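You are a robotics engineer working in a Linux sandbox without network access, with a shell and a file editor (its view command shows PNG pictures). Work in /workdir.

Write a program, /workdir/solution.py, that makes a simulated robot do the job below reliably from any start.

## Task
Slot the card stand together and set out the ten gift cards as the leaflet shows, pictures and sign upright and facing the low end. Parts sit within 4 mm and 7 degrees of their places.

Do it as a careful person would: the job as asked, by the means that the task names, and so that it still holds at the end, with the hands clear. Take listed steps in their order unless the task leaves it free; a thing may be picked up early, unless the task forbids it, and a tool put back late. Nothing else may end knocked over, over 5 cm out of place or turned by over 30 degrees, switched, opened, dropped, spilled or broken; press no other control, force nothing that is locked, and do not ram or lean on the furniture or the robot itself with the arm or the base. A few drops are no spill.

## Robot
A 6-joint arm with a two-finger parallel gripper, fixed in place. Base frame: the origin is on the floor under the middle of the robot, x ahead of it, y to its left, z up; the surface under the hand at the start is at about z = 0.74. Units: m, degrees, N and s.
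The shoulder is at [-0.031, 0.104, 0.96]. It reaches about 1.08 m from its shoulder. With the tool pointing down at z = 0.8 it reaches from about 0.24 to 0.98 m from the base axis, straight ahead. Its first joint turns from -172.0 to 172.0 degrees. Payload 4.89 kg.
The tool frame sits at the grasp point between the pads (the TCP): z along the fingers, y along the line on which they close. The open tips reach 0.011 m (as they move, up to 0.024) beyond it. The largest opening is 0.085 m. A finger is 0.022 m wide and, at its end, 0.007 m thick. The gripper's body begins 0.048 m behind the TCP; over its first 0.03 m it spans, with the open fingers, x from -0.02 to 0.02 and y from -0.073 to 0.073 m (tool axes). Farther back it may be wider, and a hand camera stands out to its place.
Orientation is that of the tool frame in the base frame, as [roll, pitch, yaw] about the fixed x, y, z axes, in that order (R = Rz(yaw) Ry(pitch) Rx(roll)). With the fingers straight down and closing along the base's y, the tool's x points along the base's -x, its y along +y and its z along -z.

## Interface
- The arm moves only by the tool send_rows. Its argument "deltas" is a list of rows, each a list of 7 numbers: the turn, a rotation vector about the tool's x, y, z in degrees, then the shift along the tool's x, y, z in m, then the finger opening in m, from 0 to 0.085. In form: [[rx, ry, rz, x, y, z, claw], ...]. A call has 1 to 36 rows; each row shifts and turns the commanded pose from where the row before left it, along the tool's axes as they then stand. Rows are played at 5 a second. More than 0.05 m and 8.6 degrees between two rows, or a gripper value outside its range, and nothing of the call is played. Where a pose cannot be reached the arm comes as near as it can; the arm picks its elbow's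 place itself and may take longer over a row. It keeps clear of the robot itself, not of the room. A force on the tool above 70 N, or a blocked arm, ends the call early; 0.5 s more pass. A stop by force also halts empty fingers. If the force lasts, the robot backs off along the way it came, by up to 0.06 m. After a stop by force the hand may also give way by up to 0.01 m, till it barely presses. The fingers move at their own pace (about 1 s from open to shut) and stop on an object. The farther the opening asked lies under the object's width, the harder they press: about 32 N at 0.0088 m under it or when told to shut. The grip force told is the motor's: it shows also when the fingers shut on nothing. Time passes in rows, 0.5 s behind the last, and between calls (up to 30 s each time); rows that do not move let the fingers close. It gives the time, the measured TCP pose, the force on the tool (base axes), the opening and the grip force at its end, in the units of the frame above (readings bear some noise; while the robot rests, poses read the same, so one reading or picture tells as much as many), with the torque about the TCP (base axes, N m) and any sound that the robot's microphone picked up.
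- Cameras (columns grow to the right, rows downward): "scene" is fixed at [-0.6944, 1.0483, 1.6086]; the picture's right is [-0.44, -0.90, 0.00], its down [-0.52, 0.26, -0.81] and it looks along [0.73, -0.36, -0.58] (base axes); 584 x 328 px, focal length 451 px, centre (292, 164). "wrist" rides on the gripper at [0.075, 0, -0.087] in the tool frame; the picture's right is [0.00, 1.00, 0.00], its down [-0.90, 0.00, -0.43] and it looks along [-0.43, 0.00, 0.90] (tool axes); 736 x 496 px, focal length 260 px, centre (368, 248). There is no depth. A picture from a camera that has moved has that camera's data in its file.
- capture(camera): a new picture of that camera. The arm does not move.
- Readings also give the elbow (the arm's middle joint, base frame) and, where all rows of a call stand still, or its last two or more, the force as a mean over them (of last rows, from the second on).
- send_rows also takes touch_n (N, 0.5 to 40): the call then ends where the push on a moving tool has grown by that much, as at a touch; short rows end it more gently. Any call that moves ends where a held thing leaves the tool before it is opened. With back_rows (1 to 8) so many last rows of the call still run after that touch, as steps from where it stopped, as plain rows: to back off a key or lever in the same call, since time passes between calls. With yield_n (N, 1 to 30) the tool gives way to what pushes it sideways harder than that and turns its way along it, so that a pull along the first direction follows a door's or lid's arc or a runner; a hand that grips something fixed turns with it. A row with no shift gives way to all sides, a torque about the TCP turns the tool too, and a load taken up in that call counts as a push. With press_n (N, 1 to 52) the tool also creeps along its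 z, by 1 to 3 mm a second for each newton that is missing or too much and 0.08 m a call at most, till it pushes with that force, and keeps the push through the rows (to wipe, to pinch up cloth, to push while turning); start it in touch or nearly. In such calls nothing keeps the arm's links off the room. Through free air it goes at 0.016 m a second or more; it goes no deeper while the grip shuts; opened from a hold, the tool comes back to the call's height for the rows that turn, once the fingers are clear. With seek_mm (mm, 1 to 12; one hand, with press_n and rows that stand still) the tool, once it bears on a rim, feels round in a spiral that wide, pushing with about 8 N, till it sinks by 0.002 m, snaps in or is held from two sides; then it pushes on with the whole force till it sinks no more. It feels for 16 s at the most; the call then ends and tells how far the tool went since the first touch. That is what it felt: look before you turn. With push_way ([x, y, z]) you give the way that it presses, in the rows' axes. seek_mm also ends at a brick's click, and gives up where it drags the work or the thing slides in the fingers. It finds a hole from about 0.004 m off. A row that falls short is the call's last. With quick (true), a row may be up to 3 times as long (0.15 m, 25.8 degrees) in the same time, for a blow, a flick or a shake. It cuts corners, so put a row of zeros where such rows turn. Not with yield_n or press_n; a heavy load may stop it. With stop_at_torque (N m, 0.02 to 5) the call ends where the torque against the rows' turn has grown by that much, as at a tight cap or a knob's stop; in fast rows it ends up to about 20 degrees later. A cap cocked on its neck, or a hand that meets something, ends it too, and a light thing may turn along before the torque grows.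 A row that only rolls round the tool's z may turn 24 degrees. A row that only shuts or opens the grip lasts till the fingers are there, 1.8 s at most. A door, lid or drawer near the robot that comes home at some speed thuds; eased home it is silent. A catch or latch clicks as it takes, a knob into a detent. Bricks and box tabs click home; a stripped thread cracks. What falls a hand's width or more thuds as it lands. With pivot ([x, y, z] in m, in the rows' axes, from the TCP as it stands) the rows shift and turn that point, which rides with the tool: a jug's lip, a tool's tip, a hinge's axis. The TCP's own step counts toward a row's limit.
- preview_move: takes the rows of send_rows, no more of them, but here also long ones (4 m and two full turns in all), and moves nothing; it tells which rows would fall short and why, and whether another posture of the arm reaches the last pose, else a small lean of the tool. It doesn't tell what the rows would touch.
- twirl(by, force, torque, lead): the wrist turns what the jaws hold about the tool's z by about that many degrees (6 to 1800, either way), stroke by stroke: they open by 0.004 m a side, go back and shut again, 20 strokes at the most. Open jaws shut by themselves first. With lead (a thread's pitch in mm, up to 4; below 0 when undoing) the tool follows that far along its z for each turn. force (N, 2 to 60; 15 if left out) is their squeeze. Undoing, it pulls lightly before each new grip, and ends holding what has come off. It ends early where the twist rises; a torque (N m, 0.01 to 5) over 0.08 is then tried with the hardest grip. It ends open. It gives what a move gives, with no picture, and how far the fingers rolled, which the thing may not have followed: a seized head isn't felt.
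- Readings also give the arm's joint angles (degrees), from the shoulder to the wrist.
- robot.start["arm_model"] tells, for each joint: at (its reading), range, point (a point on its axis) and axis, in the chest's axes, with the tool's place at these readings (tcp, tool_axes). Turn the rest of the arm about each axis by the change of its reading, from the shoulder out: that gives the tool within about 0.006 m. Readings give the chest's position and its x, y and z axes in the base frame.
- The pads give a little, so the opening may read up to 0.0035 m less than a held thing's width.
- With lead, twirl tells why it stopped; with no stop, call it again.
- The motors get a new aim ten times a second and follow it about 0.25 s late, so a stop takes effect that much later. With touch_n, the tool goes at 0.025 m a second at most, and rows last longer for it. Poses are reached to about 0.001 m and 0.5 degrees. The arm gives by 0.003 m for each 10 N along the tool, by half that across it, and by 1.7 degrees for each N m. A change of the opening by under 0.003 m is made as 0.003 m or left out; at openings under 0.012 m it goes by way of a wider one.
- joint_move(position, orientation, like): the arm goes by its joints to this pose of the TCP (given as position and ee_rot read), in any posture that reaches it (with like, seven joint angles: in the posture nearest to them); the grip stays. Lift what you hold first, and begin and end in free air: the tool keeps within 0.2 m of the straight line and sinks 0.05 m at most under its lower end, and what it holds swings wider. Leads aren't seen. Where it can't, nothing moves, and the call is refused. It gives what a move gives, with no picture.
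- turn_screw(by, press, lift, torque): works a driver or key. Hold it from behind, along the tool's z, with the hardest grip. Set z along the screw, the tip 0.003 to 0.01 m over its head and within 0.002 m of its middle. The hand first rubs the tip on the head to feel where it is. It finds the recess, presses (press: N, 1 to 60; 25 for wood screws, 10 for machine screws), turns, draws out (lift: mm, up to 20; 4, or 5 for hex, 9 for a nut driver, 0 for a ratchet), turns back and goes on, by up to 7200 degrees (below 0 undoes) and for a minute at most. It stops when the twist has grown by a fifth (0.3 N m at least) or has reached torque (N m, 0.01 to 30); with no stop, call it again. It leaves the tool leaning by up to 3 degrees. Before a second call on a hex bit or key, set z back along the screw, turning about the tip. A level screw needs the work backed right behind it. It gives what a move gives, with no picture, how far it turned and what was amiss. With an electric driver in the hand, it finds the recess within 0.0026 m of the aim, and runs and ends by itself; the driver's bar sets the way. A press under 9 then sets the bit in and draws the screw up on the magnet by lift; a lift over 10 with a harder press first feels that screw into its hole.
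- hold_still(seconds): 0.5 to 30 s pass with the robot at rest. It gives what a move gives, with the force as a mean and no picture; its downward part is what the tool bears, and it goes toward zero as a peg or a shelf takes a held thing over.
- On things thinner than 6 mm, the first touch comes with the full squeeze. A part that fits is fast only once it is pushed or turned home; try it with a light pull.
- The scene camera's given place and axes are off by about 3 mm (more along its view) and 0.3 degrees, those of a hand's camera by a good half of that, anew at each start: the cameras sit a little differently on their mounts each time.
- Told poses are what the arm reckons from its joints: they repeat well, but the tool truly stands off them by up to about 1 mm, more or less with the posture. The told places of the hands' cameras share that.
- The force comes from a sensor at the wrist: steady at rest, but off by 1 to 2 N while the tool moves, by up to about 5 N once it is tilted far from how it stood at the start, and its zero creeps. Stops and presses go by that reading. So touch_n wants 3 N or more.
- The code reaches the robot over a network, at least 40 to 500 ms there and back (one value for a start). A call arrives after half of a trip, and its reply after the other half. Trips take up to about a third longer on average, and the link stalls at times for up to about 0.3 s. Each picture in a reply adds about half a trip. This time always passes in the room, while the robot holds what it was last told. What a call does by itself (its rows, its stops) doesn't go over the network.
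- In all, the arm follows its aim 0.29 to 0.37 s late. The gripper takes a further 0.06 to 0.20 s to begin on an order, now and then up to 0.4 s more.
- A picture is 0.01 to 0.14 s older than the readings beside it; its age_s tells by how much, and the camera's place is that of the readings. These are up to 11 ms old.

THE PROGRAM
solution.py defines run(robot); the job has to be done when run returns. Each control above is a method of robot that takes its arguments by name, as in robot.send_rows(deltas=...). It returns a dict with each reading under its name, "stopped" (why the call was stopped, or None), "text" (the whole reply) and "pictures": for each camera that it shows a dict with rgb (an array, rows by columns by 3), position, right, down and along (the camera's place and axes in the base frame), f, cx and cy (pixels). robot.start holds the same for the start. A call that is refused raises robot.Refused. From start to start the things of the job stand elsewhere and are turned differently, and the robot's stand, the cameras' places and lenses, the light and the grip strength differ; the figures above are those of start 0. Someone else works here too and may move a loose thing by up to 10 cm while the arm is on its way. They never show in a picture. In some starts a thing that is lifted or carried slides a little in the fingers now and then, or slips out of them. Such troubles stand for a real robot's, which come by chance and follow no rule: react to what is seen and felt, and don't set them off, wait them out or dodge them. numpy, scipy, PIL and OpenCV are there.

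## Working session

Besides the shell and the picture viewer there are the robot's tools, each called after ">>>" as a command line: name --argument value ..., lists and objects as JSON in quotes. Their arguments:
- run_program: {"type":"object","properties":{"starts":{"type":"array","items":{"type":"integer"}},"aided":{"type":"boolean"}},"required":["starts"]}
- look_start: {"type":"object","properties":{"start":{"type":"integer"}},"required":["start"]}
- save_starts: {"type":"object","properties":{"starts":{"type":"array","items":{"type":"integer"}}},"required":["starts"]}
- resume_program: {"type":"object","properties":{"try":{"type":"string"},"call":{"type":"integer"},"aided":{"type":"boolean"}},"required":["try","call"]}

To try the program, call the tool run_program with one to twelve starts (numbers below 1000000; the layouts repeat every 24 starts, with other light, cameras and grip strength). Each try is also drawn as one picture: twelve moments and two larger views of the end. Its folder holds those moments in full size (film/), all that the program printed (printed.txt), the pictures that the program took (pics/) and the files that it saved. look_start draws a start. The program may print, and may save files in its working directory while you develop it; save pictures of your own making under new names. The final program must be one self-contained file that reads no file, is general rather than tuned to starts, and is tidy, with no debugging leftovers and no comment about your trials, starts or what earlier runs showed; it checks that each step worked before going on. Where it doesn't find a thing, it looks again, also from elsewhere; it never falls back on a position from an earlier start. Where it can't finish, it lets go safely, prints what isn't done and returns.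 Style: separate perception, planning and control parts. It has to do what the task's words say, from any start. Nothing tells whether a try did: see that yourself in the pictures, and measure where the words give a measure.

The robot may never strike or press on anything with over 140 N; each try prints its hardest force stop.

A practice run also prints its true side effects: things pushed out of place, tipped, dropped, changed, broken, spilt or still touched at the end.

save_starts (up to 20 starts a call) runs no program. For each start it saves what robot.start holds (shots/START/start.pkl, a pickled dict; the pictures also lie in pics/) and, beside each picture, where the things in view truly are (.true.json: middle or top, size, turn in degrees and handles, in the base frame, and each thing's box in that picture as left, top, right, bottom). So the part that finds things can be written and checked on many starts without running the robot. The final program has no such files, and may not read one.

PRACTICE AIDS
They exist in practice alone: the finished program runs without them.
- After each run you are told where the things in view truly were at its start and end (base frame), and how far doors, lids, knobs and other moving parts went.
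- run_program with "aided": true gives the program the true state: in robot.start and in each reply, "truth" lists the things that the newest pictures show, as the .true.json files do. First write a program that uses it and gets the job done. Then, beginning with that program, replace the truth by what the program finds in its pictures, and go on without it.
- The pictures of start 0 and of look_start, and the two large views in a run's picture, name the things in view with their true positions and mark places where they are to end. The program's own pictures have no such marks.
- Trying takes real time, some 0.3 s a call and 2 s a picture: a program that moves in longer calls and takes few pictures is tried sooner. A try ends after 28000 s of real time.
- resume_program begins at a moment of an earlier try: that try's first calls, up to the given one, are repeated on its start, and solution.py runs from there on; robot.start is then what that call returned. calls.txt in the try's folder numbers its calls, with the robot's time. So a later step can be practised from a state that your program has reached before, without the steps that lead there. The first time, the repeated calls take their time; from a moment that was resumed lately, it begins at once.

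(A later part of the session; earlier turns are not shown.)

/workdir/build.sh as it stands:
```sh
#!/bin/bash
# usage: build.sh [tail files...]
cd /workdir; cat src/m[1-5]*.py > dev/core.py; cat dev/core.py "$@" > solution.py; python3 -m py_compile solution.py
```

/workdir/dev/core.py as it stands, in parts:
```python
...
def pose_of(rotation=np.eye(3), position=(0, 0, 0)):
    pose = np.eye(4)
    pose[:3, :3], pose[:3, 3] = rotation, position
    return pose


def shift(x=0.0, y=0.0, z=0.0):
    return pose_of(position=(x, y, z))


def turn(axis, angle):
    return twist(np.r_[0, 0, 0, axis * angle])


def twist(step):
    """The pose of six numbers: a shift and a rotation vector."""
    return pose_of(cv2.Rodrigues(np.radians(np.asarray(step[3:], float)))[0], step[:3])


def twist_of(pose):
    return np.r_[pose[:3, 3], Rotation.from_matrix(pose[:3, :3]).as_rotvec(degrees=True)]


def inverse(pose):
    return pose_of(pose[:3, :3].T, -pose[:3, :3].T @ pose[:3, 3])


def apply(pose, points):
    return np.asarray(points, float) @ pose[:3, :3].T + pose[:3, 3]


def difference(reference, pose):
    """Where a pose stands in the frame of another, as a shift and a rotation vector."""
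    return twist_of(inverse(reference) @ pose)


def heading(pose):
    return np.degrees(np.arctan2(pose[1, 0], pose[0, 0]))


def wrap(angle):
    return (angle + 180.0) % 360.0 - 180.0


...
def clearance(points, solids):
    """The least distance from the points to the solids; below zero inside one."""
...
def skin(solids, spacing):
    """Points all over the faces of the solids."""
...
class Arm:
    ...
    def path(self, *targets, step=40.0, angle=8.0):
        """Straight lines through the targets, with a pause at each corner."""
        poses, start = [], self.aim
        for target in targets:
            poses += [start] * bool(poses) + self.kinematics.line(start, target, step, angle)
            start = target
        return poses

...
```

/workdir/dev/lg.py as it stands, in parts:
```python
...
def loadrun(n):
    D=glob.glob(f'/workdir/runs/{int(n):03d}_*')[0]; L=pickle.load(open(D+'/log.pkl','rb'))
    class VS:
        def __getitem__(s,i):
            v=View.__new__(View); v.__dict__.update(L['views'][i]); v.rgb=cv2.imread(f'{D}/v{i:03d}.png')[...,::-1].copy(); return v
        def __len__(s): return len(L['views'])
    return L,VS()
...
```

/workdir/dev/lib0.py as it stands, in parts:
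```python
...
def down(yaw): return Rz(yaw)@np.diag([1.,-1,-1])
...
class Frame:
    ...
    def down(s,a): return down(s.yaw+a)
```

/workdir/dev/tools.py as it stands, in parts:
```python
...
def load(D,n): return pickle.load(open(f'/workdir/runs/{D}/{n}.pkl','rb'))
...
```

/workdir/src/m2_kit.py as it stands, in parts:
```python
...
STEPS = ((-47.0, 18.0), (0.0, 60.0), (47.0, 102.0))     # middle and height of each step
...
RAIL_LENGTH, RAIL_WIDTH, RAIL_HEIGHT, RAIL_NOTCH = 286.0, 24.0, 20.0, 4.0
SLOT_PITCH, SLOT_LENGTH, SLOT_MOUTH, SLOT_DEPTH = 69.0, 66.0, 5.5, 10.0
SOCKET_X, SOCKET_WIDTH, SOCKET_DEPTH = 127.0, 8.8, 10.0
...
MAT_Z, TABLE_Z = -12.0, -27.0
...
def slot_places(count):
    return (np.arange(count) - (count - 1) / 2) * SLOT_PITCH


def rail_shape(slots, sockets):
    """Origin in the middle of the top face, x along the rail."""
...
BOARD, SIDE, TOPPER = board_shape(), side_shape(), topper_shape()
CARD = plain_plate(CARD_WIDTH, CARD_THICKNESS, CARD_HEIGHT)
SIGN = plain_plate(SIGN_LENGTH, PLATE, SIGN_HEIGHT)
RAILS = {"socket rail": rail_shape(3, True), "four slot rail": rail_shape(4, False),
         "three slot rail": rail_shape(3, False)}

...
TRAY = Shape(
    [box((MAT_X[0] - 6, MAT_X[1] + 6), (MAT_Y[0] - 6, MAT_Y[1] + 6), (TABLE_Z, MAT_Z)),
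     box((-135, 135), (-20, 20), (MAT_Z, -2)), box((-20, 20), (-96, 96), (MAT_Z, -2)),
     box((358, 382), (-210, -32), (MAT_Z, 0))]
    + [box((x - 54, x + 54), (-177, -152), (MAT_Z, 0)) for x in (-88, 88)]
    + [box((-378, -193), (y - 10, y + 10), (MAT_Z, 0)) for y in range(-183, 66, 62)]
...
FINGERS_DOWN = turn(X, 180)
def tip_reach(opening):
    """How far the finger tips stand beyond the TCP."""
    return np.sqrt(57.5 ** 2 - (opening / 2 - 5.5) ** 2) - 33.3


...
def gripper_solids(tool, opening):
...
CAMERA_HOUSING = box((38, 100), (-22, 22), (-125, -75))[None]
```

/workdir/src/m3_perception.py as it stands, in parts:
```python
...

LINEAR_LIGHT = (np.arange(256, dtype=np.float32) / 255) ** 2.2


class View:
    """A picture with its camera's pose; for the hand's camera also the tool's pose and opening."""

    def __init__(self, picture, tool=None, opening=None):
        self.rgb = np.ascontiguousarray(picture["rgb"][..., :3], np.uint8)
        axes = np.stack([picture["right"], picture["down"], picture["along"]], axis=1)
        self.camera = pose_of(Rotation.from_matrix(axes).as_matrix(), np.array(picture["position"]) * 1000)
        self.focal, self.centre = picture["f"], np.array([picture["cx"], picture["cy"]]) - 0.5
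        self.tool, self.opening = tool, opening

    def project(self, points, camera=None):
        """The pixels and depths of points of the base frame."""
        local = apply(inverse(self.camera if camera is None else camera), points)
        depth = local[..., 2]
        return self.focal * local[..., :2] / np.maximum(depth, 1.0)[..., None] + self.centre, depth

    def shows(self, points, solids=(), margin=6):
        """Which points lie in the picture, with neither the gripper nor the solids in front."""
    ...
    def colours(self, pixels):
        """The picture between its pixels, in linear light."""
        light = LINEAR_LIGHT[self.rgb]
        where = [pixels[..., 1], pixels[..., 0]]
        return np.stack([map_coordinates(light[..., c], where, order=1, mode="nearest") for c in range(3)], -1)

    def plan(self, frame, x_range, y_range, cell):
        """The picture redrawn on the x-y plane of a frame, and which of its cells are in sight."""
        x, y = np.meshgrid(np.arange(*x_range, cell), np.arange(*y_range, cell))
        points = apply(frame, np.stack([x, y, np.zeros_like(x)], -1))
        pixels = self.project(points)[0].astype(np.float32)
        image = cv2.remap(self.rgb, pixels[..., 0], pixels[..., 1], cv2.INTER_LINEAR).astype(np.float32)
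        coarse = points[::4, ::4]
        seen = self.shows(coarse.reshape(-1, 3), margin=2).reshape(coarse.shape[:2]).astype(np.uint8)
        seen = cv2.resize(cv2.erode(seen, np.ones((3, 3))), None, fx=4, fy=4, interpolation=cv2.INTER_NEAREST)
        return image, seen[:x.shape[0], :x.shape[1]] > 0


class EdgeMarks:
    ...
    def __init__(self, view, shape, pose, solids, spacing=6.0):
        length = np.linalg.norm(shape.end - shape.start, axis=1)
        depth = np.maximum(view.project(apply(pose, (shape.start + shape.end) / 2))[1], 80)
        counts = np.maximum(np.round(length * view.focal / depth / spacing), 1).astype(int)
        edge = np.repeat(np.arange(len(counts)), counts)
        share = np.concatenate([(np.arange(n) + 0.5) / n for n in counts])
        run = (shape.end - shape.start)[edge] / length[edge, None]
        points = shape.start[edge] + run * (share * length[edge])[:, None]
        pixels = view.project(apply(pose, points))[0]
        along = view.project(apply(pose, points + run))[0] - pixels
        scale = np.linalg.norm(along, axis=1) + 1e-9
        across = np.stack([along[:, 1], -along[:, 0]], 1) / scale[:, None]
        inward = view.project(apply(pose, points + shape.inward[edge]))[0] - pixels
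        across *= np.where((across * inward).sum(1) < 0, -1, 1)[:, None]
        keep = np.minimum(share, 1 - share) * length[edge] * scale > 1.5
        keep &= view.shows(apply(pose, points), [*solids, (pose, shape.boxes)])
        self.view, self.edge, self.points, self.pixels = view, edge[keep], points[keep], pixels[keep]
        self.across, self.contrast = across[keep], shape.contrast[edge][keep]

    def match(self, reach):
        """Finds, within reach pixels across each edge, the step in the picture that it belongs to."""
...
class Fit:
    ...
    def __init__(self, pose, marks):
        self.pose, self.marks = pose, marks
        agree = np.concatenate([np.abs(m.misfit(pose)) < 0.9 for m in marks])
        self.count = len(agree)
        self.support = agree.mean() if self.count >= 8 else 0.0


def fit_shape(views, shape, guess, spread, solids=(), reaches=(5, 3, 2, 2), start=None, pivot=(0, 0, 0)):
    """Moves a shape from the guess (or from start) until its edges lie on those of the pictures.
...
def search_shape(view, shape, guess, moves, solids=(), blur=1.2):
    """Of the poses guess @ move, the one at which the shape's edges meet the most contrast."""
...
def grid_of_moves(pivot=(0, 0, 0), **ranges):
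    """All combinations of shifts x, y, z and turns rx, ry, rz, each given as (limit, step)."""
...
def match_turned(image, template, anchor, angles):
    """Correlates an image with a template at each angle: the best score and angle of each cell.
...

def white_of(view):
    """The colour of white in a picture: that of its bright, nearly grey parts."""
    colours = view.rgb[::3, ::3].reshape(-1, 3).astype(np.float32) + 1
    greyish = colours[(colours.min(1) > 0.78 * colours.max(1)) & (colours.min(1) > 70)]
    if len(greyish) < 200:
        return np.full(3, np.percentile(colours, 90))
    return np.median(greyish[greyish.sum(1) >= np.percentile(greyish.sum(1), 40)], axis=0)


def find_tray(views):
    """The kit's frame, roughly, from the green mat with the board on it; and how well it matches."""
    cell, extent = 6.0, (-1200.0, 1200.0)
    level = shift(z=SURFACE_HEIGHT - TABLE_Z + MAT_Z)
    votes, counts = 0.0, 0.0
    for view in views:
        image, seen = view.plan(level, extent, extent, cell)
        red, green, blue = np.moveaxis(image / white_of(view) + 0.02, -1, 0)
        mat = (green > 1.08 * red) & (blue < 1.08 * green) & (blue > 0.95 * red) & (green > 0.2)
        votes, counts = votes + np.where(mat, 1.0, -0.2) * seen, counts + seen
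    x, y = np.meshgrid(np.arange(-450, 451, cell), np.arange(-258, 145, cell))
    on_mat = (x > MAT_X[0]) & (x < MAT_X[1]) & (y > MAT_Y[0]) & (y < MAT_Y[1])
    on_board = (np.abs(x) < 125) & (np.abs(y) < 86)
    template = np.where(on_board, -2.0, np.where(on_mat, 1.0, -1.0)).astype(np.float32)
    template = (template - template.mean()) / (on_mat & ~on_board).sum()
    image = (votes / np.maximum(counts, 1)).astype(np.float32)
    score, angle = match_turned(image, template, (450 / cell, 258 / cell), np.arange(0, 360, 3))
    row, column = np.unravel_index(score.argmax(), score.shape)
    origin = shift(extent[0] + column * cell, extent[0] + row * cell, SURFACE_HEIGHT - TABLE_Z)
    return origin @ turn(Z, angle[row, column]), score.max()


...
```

View /workdir/view/a.png

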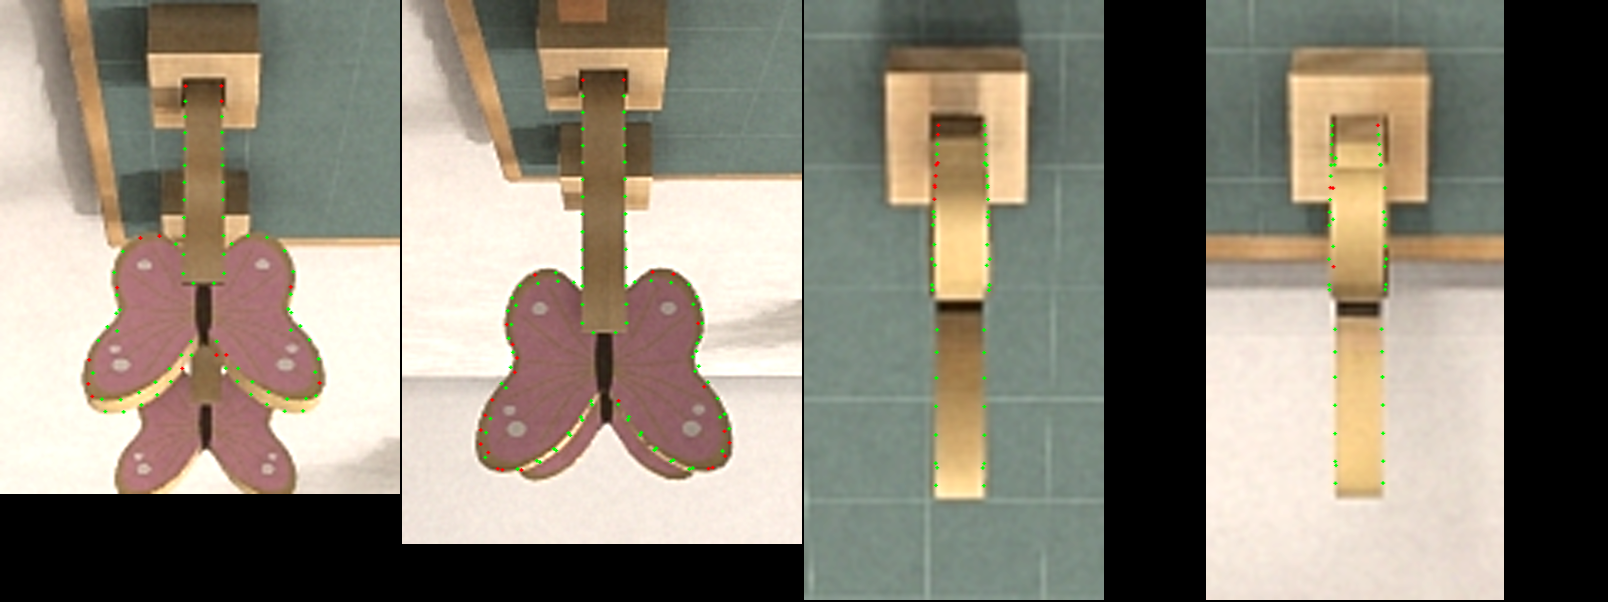

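```bash
cd /workdir && cat > src/m4_planning.py <<'E'
# ======================================================================================
# Planning: reach and paths
# ======================================================================================

class Setback(Exception):
    """A step did not go as planned."""


class Kinematics:
    """The arm's joints, from the model that the robot tells at the start."""

    def __init__(self, start):
        model, chest = start["arm_model"], np.array(start["chest position"]) * 1000
        used = [i for i, axis in enumerate(model["axis"]) if np.any(axis)]
        self.at, self.range = np.array(model["at"])[used], np.array(model["range"])[used]
        self.axes = [np.array(model["axis"][i]) / np.linalg.norm(model["axis"][i]) for i in used]
        self.points = np.array(model["point"])[used] * 1000 + chest
        axes = Rotation.from_euler("xyz", start["ee_rot"], degrees=True).as_matrix()
        self.tool = pose_of(axes, np.array(model["tcp"]) * 1000 + chest)

    def azimuth(self, pose):
        x, y = pose[:2, 3] - self.points[0, :2]
        return np.degrees(np.arctan2(y, x))

    def roll(self, pose):
        """About what the last joint reads with the fingers pointing down at this pose."""
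        return wrap(self.azimuth(pose) - 10 + 180 - heading(pose))

    def joints(self, target):
        """The joint angles that reach the target with the elbow up, or None."""
        angles = np.array([self.azimuth(target) - 10, 30, 80, 110, 90, self.roll(target)])
        for _ in range(30):
            pose, axes, points = np.eye(4), [], []
            for axis, point, angle in zip(self.axes, self.points, angles - self.at):
                axes.append(pose[:3, :3] @ axis)
                points.append(apply(pose, point))
                pose = pose @ shift(*point) @ turn(axis, angle) @ shift(*-point)
            pose = pose @ self.tool
            lever = 300.0
            spin = Rotation.from_matrix(target[:3, :3] @ pose[:3, :3].T).as_rotvec()
            error = np.r_[target[:3, 3] - pose[:3, 3], spin * lever]
            if np.linalg.norm(error) < 0.5:
                return angles
            jacobian = np.hstack([np.cross(axes, pose[:3, 3] - np.array(points)), np.array(axes) * lever]).T
            step = np.degrees(np.linalg.solve(jacobian.T @ jacobian + 100 * np.eye(6), jacobian.T @ error))
            angles = angles + step * min(1.0, 20 / np.abs(step).max())
        return None

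    def reaches(self, pose):
        """Whether the pose is reached with a bent elbow and no joint near its end."""
        angles = self.joints(pose)
        return (angles is not None and angles[2] > 22
                and np.all(angles > self.range[:, 0] + 8) and np.all(angles < self.range[:, 1] - 8))

    def line(self, start, end, step, angle):
        """Poses along a straight line, turning the way round that the last joint allows."""
        swing = wrap(self.azimuth(end) - self.azimuth(start)) - (self.roll(end) - self.roll(start))
        if abs(wrap(heading(end) - heading(start))) < 20 and abs(swing) < 90:
            swing = 0.0
        rest = twist_of(inverse(start) @ turn(Z, -swing) @ end)[3:]
        travel = end[:3, 3] - start[:3, 3]
        count = max(np.linalg.norm(travel) / step, (abs(swing) + np.linalg.norm(rest)) / angle)
        count = max(1, int(np.ceil(count - 1e-6)))
        return [pose_of((turn(Z, swing * s) @ start @ twist(np.r_[0, 0, 0, rest * s]))[:3, :3],
                        start[:3, 3] + travel * s) for s in np.arange(1, count + 1) / count]


class Skyline:
    """The height of the tallest thing near each place on the table."""

    CELL, REACH, MARGIN = 4.0, 900.0, 12.0

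    def __init__(self, frame, solids):
        self.local = inverse(frame)
        size = int(2 * self.REACH / self.CELL)
        self.heights = np.full((size, size), TABLE_Z, np.float32)
        blocks = [apply(self.local @ pose, list(itertools.product(*block.T))) for pose, boxes in solids for block in boxes]
        for corners in sorted(blocks, key=lambda c: c[:, 2].max()):
            cv2.fillConvexPoly(self.heights, cv2.convexHull(self.cells(corners)), float(corners[:, 2].max()))
        self.heights = cv2.dilate(self.heights, np.ones((5, 5))) + self.MARGIN

    def cells(self, points):
        return np.clip((points[:, :2] + self.REACH) / self.CELL, 0, len(self.heights) - 1).astype(np.int32)

    def lift(self, tool, points):
        """How far the tool must rise for the points that ride on it to be clear."""
        points = apply(self.local @ tool, points)
        column, row = self.cells(points).T
        return max(0.0, (self.heights[row, column] - points[:, 2]).max())


def arch(heights):
    """The lowest concave curve over a row of heights."""
    heights = np.array(heights, float)
    for _ in range(len(heights) ** 2):
        heights[1:-1] = np.maximum(heights[1:-1], (heights[:-2] + heights[2:]) / 2)
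    return heights


def route(kinematics, skyline, start, goal, points):
    """The corners of a way that rises straight up, arches over everything and comes straight down."""
    line = [start, *kinematics.line(start, goal, 10.0, 2.5)]
    levels = np.array([pose[2, 3] for pose in line])
    lifts = arch(levels + [skyline.lift(pose, points) for pose in line]) - levels
    return [raised(pose, lift) for pose, lift in zip(line, lifts)]


def hand_points(opening):
    """Points all over the hand, in the tool's frame."""
    return skin([*gripper_solids(np.eye(4), opening), (np.eye(4), CAMERA_HOUSING)], 8.0)


def grasp_pose(x, z, opening, facing=0.0, lean=0.0):
    """The tool's pose in a part's frame with the finger tips at (x, z), closing along its y.

    facing 0 puts the camera toward the part's +x, 180 toward -x; lean tips the hand toward +x.
    """
    return shift(x, 0, z) @ turn(Y, lean) @ turn(Z, facing) @ FINGERS_DOWN @ shift(z=-tip_reach(opening))


def hand_pose(frame, x, y, z, facing=-90.0, tilt=0.0):
    """The hand over a place; a tilt above zero turns the fingers toward the camera's side."""
    return frame @ shift(x, y, z) @ turn(Z, facing) @ FINGERS_DOWN @ turn(Y, tilt)


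def raised(pose, height):
    return shift(z=height) @ pose


E
./build.sh; python3 - <<'E'
import sys; sys.path.insert(0,'/workdir/dev')
from lg import *
import time
I=np.eye(4)
sides=[(shift(x,11)@turn(Z,90),SIDE.boxes) for x in (-100,100)]
rails=[(shift(0,11+u,h+10),RAILS['socket rail'].boxes) for u,h in STEPS]
def cards(i,n,lean=0): return [(shift(x,11+STEPS[i][0],STEPS[i][1])@turn(X,lean),CARD.boxes) for x in slot_places(n)]
base=[(I,BOARD.boxes),(I,TRAY.boxes)]+sides
print(len(hand_points(30)))
def hp(o): return skin([*gripper_solids(np.eye(4), o), (np.eye(4), CAMERA_HOUSING)], 3.0)
print('middle rail')
for tilt in (0,4,7,9):
  for depth in (6,8,10,12):
    seat=shift(0,11,70+12*np.sin(np.radians(tilt)))@shift(z=-16)@turn(X,tilt)@shift(z=16)
    print(tilt,depth,[round(clearance(apply(seat@grasp_pose(0,-depth,24),hp(o)),base+rails[2:]),1) for o in (24,29,32)])
print('middle cards')
for tilt in (0,2):
 for lean in (3,0,-3):
  for depth in (12,16,20):
    seat=shift(34.5,11,60)@turn(X,tilt)
    print(tilt,lean,depth,[round(clearance(apply(seat@grasp_pose(0,89-depth,2.2),hp(o)),base+rails+cards(2,3,lean)),1) for o in (2.2,8,12,16)])
print('sign')
for x in (60,68,74):
  for lean in (35,45,55):
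   for z in (21,25):
    seat=shift(0,-74,-9)
    print(x,lean,z,[[round(clearance(apply(seat@grasp_pose(x,z,6,f,lean),hp(o)),base+rails+cards(0,3,3)),1) for o in (6,12,16)] for f in (0,180)])
E
```

```text
2436
middle rail
0 6 [np.float64(-4.4), np.float64(-3.9), np.float64(-3.6)]
0 8 [np.float64(-4.9), np.float64(-5.9), np.float64(-5.6)]
0 10 [np.float64(-5.8), np.float64(-7.7), np.float64(-7.6)]
0 12 [np.float64(-6.2), np.float64(-7.7), np.float64(-9.4)]
4 6 [np.float64(-0.9), np.float64(-0.3), np.float64(0.2)]
4 8 [np.float64(-1.2), np.float64(-2.2), np.float64(-1.8)]
4 10 [np.float64(-2.2), np.float64(-4.1), np.float64(-3.8)]
4 12 [np.float64(-2.6), np.float64(-4.3), np.float64(-5.8)]
7 6 [np.float64(2.5), np.float64(2.3), np.float64(2.9)]
7 8 [np.float64(1.7), np.float64(0.3), np.float64(0.9)]
7 10 [np.float64(0.5), np.float64(-1.3), np.float64(-1.1)]
7 12 [np.float64(0.2), np.float64(-1.6), np.float64(-3.1)]
9 6 [np.float64(5.0), np.float64(4.1), np.float64(4.6)]
9 8 [np.float64(3.8), np.float64(2.2), np.float64(2.6)]
9 10 [np.float64(3.1), np.float64(0.6), np.float64(0.6)]
9 12 [np.float64(2.1), np.float64(0.3), np.float64(-1.3)]
middle cards
0 3 12 [np.float64(4.4), np.float64(2.4), np.float64(1.6), np.float64(-0.1)]
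0 3 16 [np.float64(1.9), np.float64(0.4), np.float64(-0.0), np.float64(-0.7)]
0 3 20 [np.float64(-0.2), np.float64(-1.0), np.float64(-1.0), np.float64(-0.9)]
0 0 12 [np.float64(7.9), np.float64(6.1), np.float64(5.1), np.float64(3.5)]
0 0 16 [np.float64(5.4), np.float64(3.8), np.float64(2.8), np.float64(1.5)]
0 0 20 [np.float64(2.9), np.float64(1.7), np.float64(0.7), np.float64(0.0)]
0 -3 12 [np.float64(11.6), np.float64(10.0), np.float64(8.8), np.float64(7.6)]
0 -3 16 [np.float64(9.1), np.float64(7.7), np.float64(6.7), np.float64(5.5)]
0 -3 20 [np.float64(6.6), np.float64(5.4), np.float64(4.5), np.float64(3.5)]
2 3 12 [np.float64(8.8), np.float64(7.1), np.float64(5.7), np.float64(4.5)]
2 3 16 [np.float64(6.4), np.float64(4.8), np.float64(3.5), np.float64(2.4)]
2 3 20 [np.float64(4.1), np.float64(2.5), np.float64(1.6), np.float64(0.5)]
2 0 12 [np.float64(12.5), np.float64(10.9), np.float64(9.6), np.float64(8.3)]
2 0 16 [np.float64(10.1), np.float64(8.6), np.float64(7.4), np.float64(6.4)]
2 0 20 [np.float64(7.6), np.float64(6.3), np.float64(5.2), np.float64(4.3)]
2 -3 12 [np.float64(16.3), np.float64(14.8), np.float64(13.6), np.float64(12.4)]
2 -3 16 [np.float64(13.8), np.float64(12.5), np.float64(11.4), np.float64(10.3)]
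2 -3 20 [np.float64(11.4), np.float64(10.2), np.float64(9.2), np.float64(8.3)]
sign
60 35 21 [[np.float64(-1.0), np.float64(-1.1), np.float64(-1.0)], [np.float64(-1.0), np.float64(-1.1), np.float64(-1.0)]]
60 35 25 [[np.float64(-1.0), np.float64(-1.1), np.float64(-1.1)], [np.float64(-1.0), np.float64(-1.1), np.float64(-1.1)]]
60 45 21 [[np.float64(-1.1), np.float64(-1.1), np.float64(-1.1)], [np.float64(-1.1), np.float64(-1.1), np.float64(-1.1)]]
60 45 25 [[np.float64(-1.0), np.float64(-1.1), np.float64(-0.9)], [np.float64(-1.0), np.float64(-1.1), np.float64(-0.9)]]
60 55 21 [[np.float64(-2.6), np.float64(-2.6), np.float64(-2.5)], [np.float64(-2.6), np.float64(-2.6), np.float64(-2.5)]]
60 55 25 [[np.float64(-0.8), np.float64(-1.1), np.float64(-1.1)], [np.float64(-0.8), np.float64(-1.1), np.float64(-1.1)]]
68 35 21 [[np.float64(-1.0), np.float64(-1.1), np.float64(-0.9)], [np.float64(-1.0), np.float64(-1.1), np.float64(-0.9)]]
68 35 25 [[np.float64(-1.0), np.float64(-1.1), np.float64(-1.1)], [np.float64(-1.0), np.float64(-1.1), np.float64(-1.1)]]
68 45 21 [[np.float64(-0.7), np.float64(-1.1), np.float64(-1.0)], [np.float64(-0.7), np.float64(-1.1), np.float64(-1.0)]]
68 45 25 [[np.float64(-0.5), np.float64(-1.0), np.float64(-0.8)], [np.float64(-0.5), np.float64(-1.0), np.float64(-0.8)]]
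68 55 21 [[np.float64(-2.6), np.float64(-2.6), np.float64(-2.5)], [np.float64(-2.6), np.float64(-2.6), np.float64(-2.5)]]
68 55 25 [[np.float64(0.2), np.float64(-0.9), np.float64(-0.5)], [np.float64(0.2), np.float64(-0.9), np.float64(-0.5)]]
74 35 21 [[np.float64(-1.0), np.float64(-1.0), np.float64(-0.9)], [np.float64(-1.0), np.float64(-1.0), np.float64(-0.9)]]
74 35 25 [[np.float64(-1.0), np.float64(-1.0), np.float64(-1.1)], [np.float64(-1.0), np.float64(-1.0), np.float64(-1.1)]]
74 45 21 [[np.float64(-0.0), np.float64(-0.8), np.float64(-1.0)], [np.float64(-0.0), np.float64(-0.8), np.float64(-1.0)]]
74 45 25 [[np.float64(-0.2), np.float64(-0.7), np.float64(-0.8)], [np.float64(-0.2), np.float64(-0.7), np.float64(-0.8)]]
74 55 21 [[np.float64(-2.6), np.float64(-2.6), np.float64(-2.5)], [np.float64(-2.6), np.float64(-2.6), np.float64(-2.5)]]
74 55 25 [[np.float64(1.4), np.float64(1.4), np.float64(0.6)], [np.float64(1.4), np.float64(1.4), np.float64(0.6)]]
```

```bash
cd /workdir && cat >> src/m3_perception.py <<'E'

def darkness(view, pose, places, solids):
    """How much darker than the wood beside it a rail's middle line is at the places along it."""
    points = apply(pose, [[(x + dx, y, 0) for y in (-8.5, -1.0, 0.0, 1.0, 8.5)] for x in places for dx in (-2, 0, 2)])
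    seen = view.shows(points.reshape(-1, 3), solids).reshape(-1, 5).all(1)
    if not seen.any():
        return None
    light = view.colours(view.project(points[seen])[0]).sum(-1)
    return 1 - np.median(light[:, 1:4].min(1) / light[:, [0, 4]].mean(1))


def rail_kind(view, pose, solids):
    """Which rail lies at the pose: its ends hold a fourth slot, a socket or nothing."""
    inner, outer = (darkness(view, pose, (-x, x), solids) for x in (112, SOCKET_X))
    if inner is None or outer is None:
        return None
    return "three slot rail" if outer < 0.25 else "socket rail" if inner < 0.25 else "four slot rail"


def find_rails(view, kit, solids):
    """The rails that lie on the mat in a view, by name."""
    cell, x_range, y_range = 3.0, (-450.0, 600.0), (-420.0, 270.0)
    level = kit @ shift(z=MAT_Z + RAIL_HEIGHT)
    image, seen = view.plan(level, x_range, y_range, cell)
    red, green, blue = np.moveaxis(image / white_of(view) + 0.02, -1, 0)
    wood = np.where(seen, (red > 1.25 * blue) & (red > green) & (red < 1.5 * green) & (red > 0.45), 0.3)
    x, y = np.meshgrid(np.arange(-156, 157, cell), np.arange(-27, 28, cell))
    inside = (np.abs(x) < RAIL_LENGTH / 2) & (np.abs(y) < RAIL_WIDTH / 2)
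    template = np.where(inside, 1 / inside.sum(), -1 / (~inside).sum()).astype(np.float32)
    score, angle = match_turned(wood.astype(np.float32), template, (156 / cell, 27 / cell), np.arange(0, 180, 2))
    rails, moves = {}, grid_of_moves(x=(21, 1.5), y=(6, 1.5), rz=(2, 1))
    for _ in range(6):
        row, column = np.unravel_index(score.argmax(), score.shape)
        if score[row, column] < 0.25:
            break
        guess = level @ shift(x_range[0] + column * cell, y_range[0] + row * cell) @ turn(Z, angle[row, column])
        run = np.array([np.cos(np.radians(angle[row, column])), np.sin(np.radians(angle[row, column]))]) * 140 / cell
        ends = [np.round((column, row) + sign * run).astype(int).tolist() for sign in (-1, 1)]
        cv2.line(score, *ends, 0.0, int(36 / cell))
        for name, shape in RAILS.items():
            fit = fit_shape([view], shape, search_shape(view, shape, guess, moves, solids),
                            (4, 4, 0.3, 0.2, 0.05, 2), solids, reaches=(3, 2, 2))
            best = rails[name].support if name in rails else 0.6
            if fit.support > best and rail_kind(view, fit.pose, solids) == name:
                rails[name] = fit
    return rails


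def face_colours(view, pose, x_range, z_range, solids):
    """The colours, with white as 1, of what a view shows of a part of a plate's face."""
    x, z = np.meshgrid(np.linspace(*x_range, 15), np.linspace(*z_range, 15))
    points = apply(pose, np.stack([x, np.zeros_like(x), z], -1).reshape(-1, 3))
    points = points[view.shows(points, solids)]
    return view.colours(view.project(points)[0]) ** (1 / 2.2) * 255 / white_of(view)


E
./build.sh; python3 - <<'E'
import sys; sys.path.insert(0,'/workdir/dev')
from lg import *
import time
kit=twist([362.65,619.52,767.36,-0.01,0.01,-44.94])
for r,idx in ((9,range(0,7)),(10,(0,4,8))):
  L,V=loadrun(r)
  for i in idx:
    t=time.time(); R=find_rails(V[i],kit,[(kit,BOARD.boxes)])
    print(r,i,round(time.time()-t,1),{k:(difference(kit,f.pose)[[0,1,5]].round(1).tolist(),round(float(f.support),2),f.count) for k,f in R.items()})
kit0=shift(328.7,653.6,767)@turn(Z,-45)
for i in (0,1,11,15,16,19,24,26):
    v=View(pickle.load(open(f'/workdir/runs/005_start0/v{i:02d}.pkl','rb')),opening=85); v.tool=v.camera@inverse(twist([75,0,-87.4,-19.98,-20.01,88.41])); v.camera=v.camera@twist([0.44,-0.45,2.4,0.12,-0.06,-0.07])
    t=time.time(); R=find_rails(v,kit0,[(kit0,BOARD.boxes)])
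    print(i,round(time.time()-t,1),{k:(difference(kit0,f.pose)[[0,1,5]].round(1).tolist(),round(float(f.support),2),f.count,[round(float(darkness(v,f.pose,(-x,x),[])),2) for x in (112,127)]) for k,f in R.items()})
E
```

```text
9 0 1.7 {'four slot rail': ([321.1, -48.2, 90.1], 0.99, 75), 'three slot rail': ([264.7, -47.9, 89.8], 1.0, 67)}
9 1 2.0 {'three slot rail': ([-25.4, -74.7, 0.1], 0.62, 104)}
9 2 2.1 {'socket rail': ([200.0, -58.9, 90.0], 0.87, 151), 'four slot rail': ([311.7, -59.0, 90.0], 0.83, 161), 'three slot rail': ([-21.0, -74.4, 0.1], 0.62, 143)}
9 3 1.5 {}
9 4 2.2 {'socket rail': ([200.0, -59.2, 90.0], 1.0, 202)}
9 5 2.1 {'three slot rail': ([256.1, -59.1, 90.0], 1.0, 115)}
9 6 1.8 {}
10 0 1.9 {'four slot rail': ([200.5, -93.5, 90.0], 0.87, 268), 'three slot rail': ([200.5, -77.3, 90.0], 0.88, 251)}
10 4 2.1 {'four slot rail': ([312.6, -84.9, 90.0], 0.83, 268)}
10 8 2.0 {'four slot rail': ([256.4, -93.4, 90.0], 0.87, 266), 'three slot rail': ([256.4, -67.5, 90.0], 0.9, 242)}
0 2.0 {'socket rail': ([200.3, -59.2, 90.0], 0.8, 144, [0.01, 0.92]), 'four slot rail': ([312.2, -30.1, 90.0], 0.71, 160, [0.53, 0.42])}
1 2.0 {'three slot rail': ([256.6, -59.1, 90.0], 0.91, 140, [-0.14, -0.22]), 'socket rail': ([200.7, -59.0, 90.0], 0.94, 144, [0.02, 0.97]), 'four slot rail': ([312.5, -59.1, 90.0], 0.86, 154, [0.84, 0.93])}
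11 2.1 {'three slot rail': ([256.3, -59.0, 90.0], 0.85, 173, [-0.14, -0.21]), 'socket rail': ([200.3, -59.0, 89.9], 0.89, 181, [-0.0, 0.97]), 'four slot rail': ([312.2, -59.1, 90.0], 0.77, 187, [0.93, 0.94])}
15 2.1 {'three slot rail': ([256.4, -58.9, 90.0], 0.9, 191, [-0.15, -0.21]), 'socket rail': ([200.4, -58.9, 89.9], 0.9, 197, [-0.02, 0.97]), 'four slot rail': ([312.4, -58.9, 90.0], 0.77, 203, [0.93, 0.92])}
16 2.2 {'three slot rail': ([256.2, -58.9, 90.0], 0.94, 223, [0.02, -0.03]), 'four slot rail': ([312.2, -59.0, 90.0], 0.78, 286, [0.96, 0.98])}
19 2.1 {'three slot rail': ([256.3, -59.1, 90.0], 0.82, 208, [0.02, -0.04]), 'socket rail': ([219.6, -35.7, 90.1], 0.94, 208, [-0.06, 0.98]), 'four slot rail': ([312.3, -59.2, 90.0], 0.86, 265, [0.96, 0.96])}
24 1.8 {'four slot rail': ([312.3, -59.1, 89.9], 0.98, 228, [0.96, 0.96]), 'three slot rail': ([256.5, -59.0, 89.9], 0.99, 159, [0.04, -0.01]), 'socket rail': ([219.7, -35.6, 90.1], 1.0, 127, [-0.0, 0.99])}
26 1.9 {'three slot rail': ([256.5, -59.0, 89.9], 0.89, 145, [0.01, -0.02]), 'socket rail': ([219.8, -35.7, 90.1], 0.95, 151, [-0.06, 0.99]), 'four slot rail': ([312.5, -59.2, 90.0], 0.88, 165, [0.89, 0.91])}
```

```bash
cd /workdir && python3 - <<'E'
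p='src/m3_perception.py'; s=open(p).read()
a=s.index('def darkness('); b=s.index('def face_colours(')
s=s[:a]+'''def is_wood(colours):
    """Which colours, with white as 1, are those of the pale wood's lit faces."""
    red, green, blue = np.moveaxis(colours + 0.02, -1, 0)
    return (red > 1.25 * blue) & (red > green) & (red < 1.5 * green) & (red > 0.4)


def read_rail(view, pose, solids):
    """Which rail lies along the pose's x axis, and where: the best (agreement, name, pose).

    The rails are told apart by the dark slots and sockets on their middle line.
    """
    along = np.arange(-260.0, 260.1)
    points = apply(pose, [[(x, y, 0) for y in (-8.5, -1.5, 0.0, 1.5, 8.5)] for x in along])
    seen = view.shows(points.reshape(-1, 3), solids).reshape(-1, 5).all(1)
    colours = view.shades(points)
    wood, light = is_wood(colours[:, [0, 4]]).mean(1), colours.sum(-1)
    dark = np.clip((0.97 - light[:, 1:4].min(1) / (light[:, [0, 4]].mean(1) + 0.01)) / 0.2, 0, 1)
    x = np.abs(np.arange(-160.0, 160.1))
    inside, best = x < RAIL_LENGTH / 2, (0.0, None, pose)
    for name, (slots, sockets) in RAIL_HOLES.items():
        hole = (np.abs(x[:, None] - slot_places(slots)) < SLOT_LENGTH / 2).any(1)
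        hole |= sockets & (np.abs(x - SOCKET_X) < SOCKET_WIDTH / 2)
        wrong = sum(np.correlate(found * seen, expected * 1.0) for found, expected in (
            (1 - wood, inside), (wood, ~inside), (1 - dark, hole), (dark, inside & ~hole)))
        visible = np.correlate(seen * 1.0, np.ones_like(x))
        agreement = (1 - wrong / np.maximum(visible, 1)) * (visible > 200)
        place = agreement.argmax()
        best = max(best, (agreement[place], name, pose @ shift(place - 100.0)), key=lambda entry: entry[0])
    return best


def find_rails(view, kit, solids):
    """The poses of the rails that lie on the mat in a view, by name."""
    cell, x_range, y_range = 3.0, (-450.0, 600.0), (-420.0, 270.0)
    level = kit @ shift(z=MAT_Z + RAIL_HEIGHT)
    image, seen = view.plan(level, x_range, y_range, cell)
    wood = np.where(seen, is_wood(image / view.white), 0.3).astype(np.float32)
    x, y = np.meshgrid(np.arange(-156, 157, cell), np.arange(-27, 28, cell))
    inside = (np.abs(x) < RAIL_LENGTH / 2) & (np.abs(y) < RAIL_WIDTH / 2)
    template = np.where(inside, 1 / inside.sum(), -1 / (~inside).sum()).astype(np.float32)
    score, angle = match_turned(wood, template, (156 / cell, 27 / cell), np.arange(0, 180, 2))
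    found, moves, shape = [], grid_of_moves(y=(9, 1), rz=(2.5, 0.5)), RAILS["three slot rail"]
    while score.max() > 0.25 and len(found) < 8:
        row, column = np.unravel_index(score.argmax(), score.shape)
        guess = level @ shift(x_range[0] + column * cell, y_range[0] + row * cell) @ turn(Z, angle[row, column])
        run = turn(Z, angle[row, column])[:2, 0] * RAIL_LENGTH / 2 / cell
        cv2.line(score, *(np.round((column, row) + sign * run).astype(int).tolist() for sign in (-1, 1)), 0.0, 12)
        found.append(read_rail(view, search_shape(view, shape, guess, moves, solids), solids))
    found.sort(key=lambda entry: entry[0])
    DEBUG.append(found)
    return {name: pose for agreement, name, pose in found if agreement > 0.85}


'''+s[b:]
s=s.replace('''    points = points[view.shows(points, solids)]
    return view.colours(view.project(points)[0]) ** (1 / 2.2) * 255 / white_of(view)
''','''    return view.shades(points[view.shows(points, solids)])
''')
s=s.replace('''    def plan(self, frame''','''    def shades(self, points):
        """The colours seen at points of the base frame, with white as 1."""
        return self.colours(self.project(points)[0]) ** (1 / 2.2) * 255 / self.white

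    def plan(self, frame''')
a=s.index('def white_of('); b=s.index('def find_tray(')
s=s[:a]+s[b:]
s=s.replace('''class View:''','''def white_of(rgb):
    """The colour of white in a picture: that of its bright, nearly grey parts."""
    colours = rgb[::3, ::3].reshape(-1, 3).astype(np.float32) + 1
    greyish = colours[(colours.min(1) > 0.78 * colours.max(1)) & (colours.min(1) > 70)]
    if len(greyish) < 200:
        return np.full(3, np.percentile(colours, 90))
    return np.median(greyish[greyish.sum(1) >= np.percentile(greyish.sum(1), 40)], axis=0)


class View:''')
s=s.replace("white_of(view)","view.white").replace("self.tool, self.opening = tool, opening","self.tool, self.opening, self.white = tool, opening, white_of(self.rgb)")
s=s.replace("LINEAR_LIGHT = ","DEBUG = []\nLINEAR_LIGHT = ")
# direction groups
s=s.replace('''        self.across, self.contrast = across[keep], shape.contrast[edge][keep]
''','''        self.across, self.contrast = across[keep], shape.contrast[edge][keep]
        self.axis = np.abs(run[keep]).argmax(1)
''')
s=s.replace('''        self.support = agree.mean() if self.count >= 8 else 0.0
''','''        self.support = agree.mean() if self.count >= 8 else 0.0
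        axis = np.concatenate([m.axis for m in marks])
        self.groups = [(int(agree[axis == i].sum()), int((axis == i).sum())) for i in range(3)]
''')
open(p,'w').write(s)
p='src/m2_kit.py'; s=open(p).read()
s=s.replace('''RAILS = {"socket rail": rail_shape(3, True), "four slot rail": rail_shape(4, False),
         "three slot rail": rail_shape(3, False)}''','''RAIL_HOLES = {"socket rail": (3, True), "four slot rail": (4, False), "three slot rail": (3, False)}
RAILS = {name: rail_shape(*holes) for name, holes in RAIL_HOLES.items()}''')
open(p,'w').write(s)
p='dev/lg.py'; s=open(p).read()
s=s.replace("[...,::-1].copy(); return v","[...,::-1].copy(); v.white=white_of(v.rgb); return v")
open(p,'w').write(s)
E
./build.sh; cat > dev/t_rails.py <<'E'
import sys; sys.path.insert(0,'/workdir/dev')
from lg import *
import time
def show(tag,v,kit):
    t=time.time(); R=find_rails(v,kit,[(kit,BOARD.boxes)])
    print(tag,round(time.time()-t,1),[(round(float(a),2),n and n[:4],*difference(kit,p)[[0,1,5]].round().astype(int).tolist()) for a,n,p in DEBUG[-1][::-1]])
    for n,p in R.items():
        f=fit_shape([v],RAILS[n],p,(3,2,.3,.2,.05,1),[(kit,BOARD.boxes)],reaches=(3,2,2)); print('      ',n,difference(kit,f.pose)[[0,1,5]],f.groups)
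kit=twist([362.65,619.52,767.36,-0.01,0.01,-44.94])
for r,idx in ((9,range(0,7)),(10,(0,4,8))):
  L,V=loadrun(r)
  for i in idx: show((r,i),V[i],kit)
kit0=shift(328.7,653.6,767)@turn(Z,-45)
for i in (0,1,11,15,16,19,24,26):
    v=View(pickle.load(open(f'/workdir/runs/005_start0/v{i:02d}.pkl','rb')),opening=85); v.tool=v.camera@inverse(twist([75,0,-87.4,-19.98,-20.01,88.41])); v.camera=v.camera@twist([0.44,-0.45,2.4,0.12,-0.06,-0.07])
    show(i,v,kit0)
E
python3 dev/t_rails.py
```

```text
(9, 0) 0.4 [(0.91, 'four', 192, -55, 90), (0.84, 'four', 321, -48, 90), (0.47, 'four', 239, -227, 0), (0.45, 'four', -206, -229, 0), (0.44, 'four', 110, -227, 0), (0.39, 'thre', 371, -105, 90), (0.26, 'four', -337, -180, 0), (0.11, 'thre', -17, 84, -2)]
       four slot rail [191.95 -57.19  89.94] [(59, 76), (1, 4), (0, 0)]
(9, 1) 0.5 [(0.89, 'four', 182, -58, 90), (0.71, 'thre', 8, -74, 0), (0.66, 'four', -11, -163, 1), (0.46, 'four', -36, -243, -1), (0.41, 'thre', 6, 71, -1), (0.34, 'thre', -81, -162, 5), (0.25, 'thre', -305, 3, 0), (0.2, 'thre', -160, -148, 170)]
       four slot rail [182.48 -56.91  90.08] [(56, 71), (3, 4), (0, 0)]
(9, 2) 0.5 [(0.95, 'four', 311, -59, 90), (0.94, 'sock', 200, -59, 90), (0.81, 'four', 242, -54, 90), (0.71, 'thre', 17, -74, 0), (0.68, 'four', 1, -162, 0), (0.63, 'four', -334, -120, 0), (0.37, 'thre', 359, -143, 88), (0.15, 'thre', -111, -43, 90)]
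       socket rail [200.   -58.94  89.98] [(115, 134), (17, 17), (0, 0)]
       four slot rail [311.7  -59.04  89.98] [(118, 146), (15, 15), (0, 0)]
(9, 3) 0.4 [(0.84, 'thre', -22, -71, -1), (0.37, 'thre', 70, 72, 0), (0.35, 'thre', -187, -394, 33), (0.0, None, -309, -418, -1)]
(9, 4) 0.5 [(0.95, 'sock', 200, -59, 90), (0.93, 'four', 241, -52, 90), (0.69, 'thre', 12, -72, 0), (0.67, 'four', 301, -60, 84), (0.63, 'four', -1, -159, 0), (0.43, 'thre', 125, -159, 0), (0.38, 'thre', -278, 4, -2), (0.24, 'thre', 109, 40, 90)]
       four slot rail [241.02 -51.36  89.94] [(98, 206), (4, 11), (0, 0)]
       socket rail [199.96 -59.23  89.95] [(186, 186), (16, 16), (0, 0)]
(9, 5) 0.5 [(0.71, 'thre', 4, -73, -2), (0.59, 'thre', 195, -51, 86), (0.42, 'thre', -303, 64, 179), (0.42, 'four', 16, 83, 0), (0.39, 'thre', 254, -15, 84), (0.31, 'four', 123, 83, 0), (0.29, 'thre', -109, -52, 90), (0.27, 'thre', 108, -52, 90)]
(9, 6) 0.4 [(0.88, 'thre', 21, -71, 0), (0.47, 'sock', -4, -276, 102), (0.35, 'thre', 53, 72, 0), (0.32, 'four', 77, -278, 117), (0.08, 'thre', 94, 206, 15)]
       three slot rail [ 21.92 -70.92   0.01] [(76, 151), (3, 11), (0, 0)]
(10, 0) 0.5 [(0.98, 'sock', 200, -59, 90), (0.5, 'thre', 80, -162, -1), (0.28, 'sock', 403, 44, 36), (0.0, None, 255, -147, 88), (0.0, None, 311, -154, 88), (0.0, None, 360, -123, 89)]
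       socket rail [200.46 -58.89  90.01] [(219, 232), (12, 12), (0, 0)]
(10, 4) 0.4 [(0.99, 'four', 312, -59, 90), (0.0, None, 256, -48, 90), (0.0, None, 138, -111, 92), (0.0, None, 125, 51, 90)]
       four slot rail [312.63 -59.03  90.  ] [(226, 254), (8, 8), (0, 0)]
(10, 8) 0.5 [(0.94, 'sock', 256, -59, 90), (0.82, 'four', 256, -22, 90), (0.31, 'thre', 46, 15, 131), (0.0, None, 125, 51, 88), (0.0, None, 360, -15, 91), (0.0, None, 361, -177, 90)]
       socket rail [256.41 -58.9   90.02] [(217, 230), (9, 12), (0, 0)]
0 0.5 [(0.95, 'four', 312, -59, 90), (0.95, 'sock', 200, -59, 88), (0.94, 'thre', 256, -58, 88), (0.71, 'thre', 0, -73, 0), (0.47, 'thre', -326, 83, 168), (0.43, 'four', -13, 86, 0), (0.33, 'thre', -281, 3, 0), (0.23, 'thre', 112, 57, 90)]
       three slot rail [256.34 -59.26  89.94] [(110, 132), (8, 8), (0, 0)]
       socket rail [200.28 -59.21  89.96] [(105, 134), (10, 10), (0, 0)]
       four slot rail [312.19 -59.26  89.99] [(108, 136), (10, 10), (0, 0)]
1 0.5 [(0.96, 'four', 312, -59, 90), (0.95, 'thre', 257, -58, 90), (0.95, 'sock', 201, -59, 90), (0.72, 'four', 383, -114, 90), (0.42, 'four', -5, 86, 0), (0.41, 'sock', 257, 11, 90), (0.31, 'four', 80, 85, 0), (0.11, 'thre', 119, 57, 90)]
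       socket rail [200.68 -59.03  89.96] [(125, 134), (10, 10), (0, 0)]
       three slot rail [256.61 -59.12  89.97] [(120, 132), (8, 8), (0, 0)]
       four slot rail [312.53 -59.07  90.01] [(122, 144), (10, 10), (0, 0)]
11 0.5 [(0.98, 'four', 312, -59, 90), (0.97, 'thre', 256, -58, 90), (0.96, 'sock', 200, -59, 90), (0.5, 'four', 23, 84, 0), (0.46, 'thre', 199, 9, 88), (0.44, 'thre', 256, 9, 90), (0.27, 'thre', 120, 54, 90), (0.11, 'thre', 318, -9, 25)]
       socket rail [200.27 -59.02  89.95] [(148, 168), (13, 13), (0, 0)]
       three slot rail [256.27 -59.05  89.96] [(138, 164), (9, 9), (0, 0)]
       four slot rail [312.23 -59.08  90.02] [(135, 178), (9, 9), (0, 0)]
15 0.5 [(0.98, 'four', 312, -59, 90), (0.98, 'thre', 256, -59, 90), (0.97, 'sock', 200, -59, 90), (0.49, 'four', 21, 83, 1), (0.43, 'four', 200, 5, 88), (0.43, 'four', 257, 2, 90), (0.23, 'thre', 351, 2, 34), (0.16, 'thre', 119, 23, 90)]
       socket rail [200.36 -58.92  89.93] [(166, 185), (12, 12), (0, 0)]
       three slot rail [256.4  -58.85  89.97] [(163, 182), (9, 9), (0, 0)]
       four slot rail [312.36 -58.85  89.99] [(146, 192), (11, 11), (0, 0)]
16 0.5 [(0.97, 'four', 312, -59, 90), (0.95, 'sock', 200, -59, 90), (0.93, 'thre', 256, -58, 90), (0.56, 'four', 256, -119, 90), (0.43, 'thre', 367, -229, 90), (0.35, 'thre', 368, -22, 90), (0.29, 'thre', 177, -330, 43), (0.27, 'four', 367, 35, 88)]
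       three slot rail [256.18 -58.95  89.95] [(194, 207), (16, 16), (0, 0)]
       socket rail [200.24 -58.98  89.91] [(161, 161), (22, 22), (0, 0)]
       four slot rail [312.22 -58.97  89.97] [(202, 266), (20, 20), (0, 0)]
19 0.5 [(0.98, 'sock', 220, -36, 90), (0.96, 'four', 312, -59, 90), (0.92, 'thre', 256, -59, 90), (0.62, 'thre', 313, -126, 88), (0.46, 'four', 220, -100, 90), (0.44, 'four', 220, 26, 90), (0.39, 'thre', 318, -210, 95), (0.29, 'thre', 120, 57, 90)]
       three slot rail [256.32 -59.11  90.02] [(155, 192), (16, 16), (0, 0)]
       four slot rail [312.27 -59.2   89.96] [(211, 247), (18, 18), (0, 0)]
       socket rail [219.62 -35.72  90.08] [(174, 186), (21, 22), (0, 0)]
24 0.4 [(0.96, 'sock', 220, -36, 90), (0.93, 'four', 312, -59, 90), (0.86, 'thre', 256, -58, 90), (0.8, 'four', 372, -169, 90), (0.57, 'four', 219, 89, 90), (0.38, 'four', 256, 17, 89), (0.28, 'thre', 186, -266, 54), (0.12, 'sock', 261, 87, 0)]
       three slot rail [256.49 -58.96  89.93] [(144, 145), (14, 14), (0, 0)]
       four slot rail [312.29 -59.09  89.95] [(206, 210), (18, 18), (0, 0)]
       socket rail [219.71 -35.6   90.1 ] [(111, 111), (16, 16), (0, 0)]
26 0.5 [(0.97, 'sock', 220, -36, 90), (0.96, 'four', 312, -59, 90), (0.92, 'thre', 256, -59, 90), (0.72, 'four', 7, -164, 0), (0.71, 'thre', 2, -76, 0), (0.5, 'thre', 120, 54, 88), (0.36, 'sock', 91, -164, 0), (0.1, 'thre', -104, -41, 90)]
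       three slot rail [256.49 -58.97  89.94] [(116, 132), (13, 13), (0, 0)]
       four slot rail [312.48 -59.2   89.98] [(131, 150), (15, 15), (0, 0)]
       socket rail [219.81 -35.75  90.11] [(128, 134), (16, 17), (0, 0)]
```

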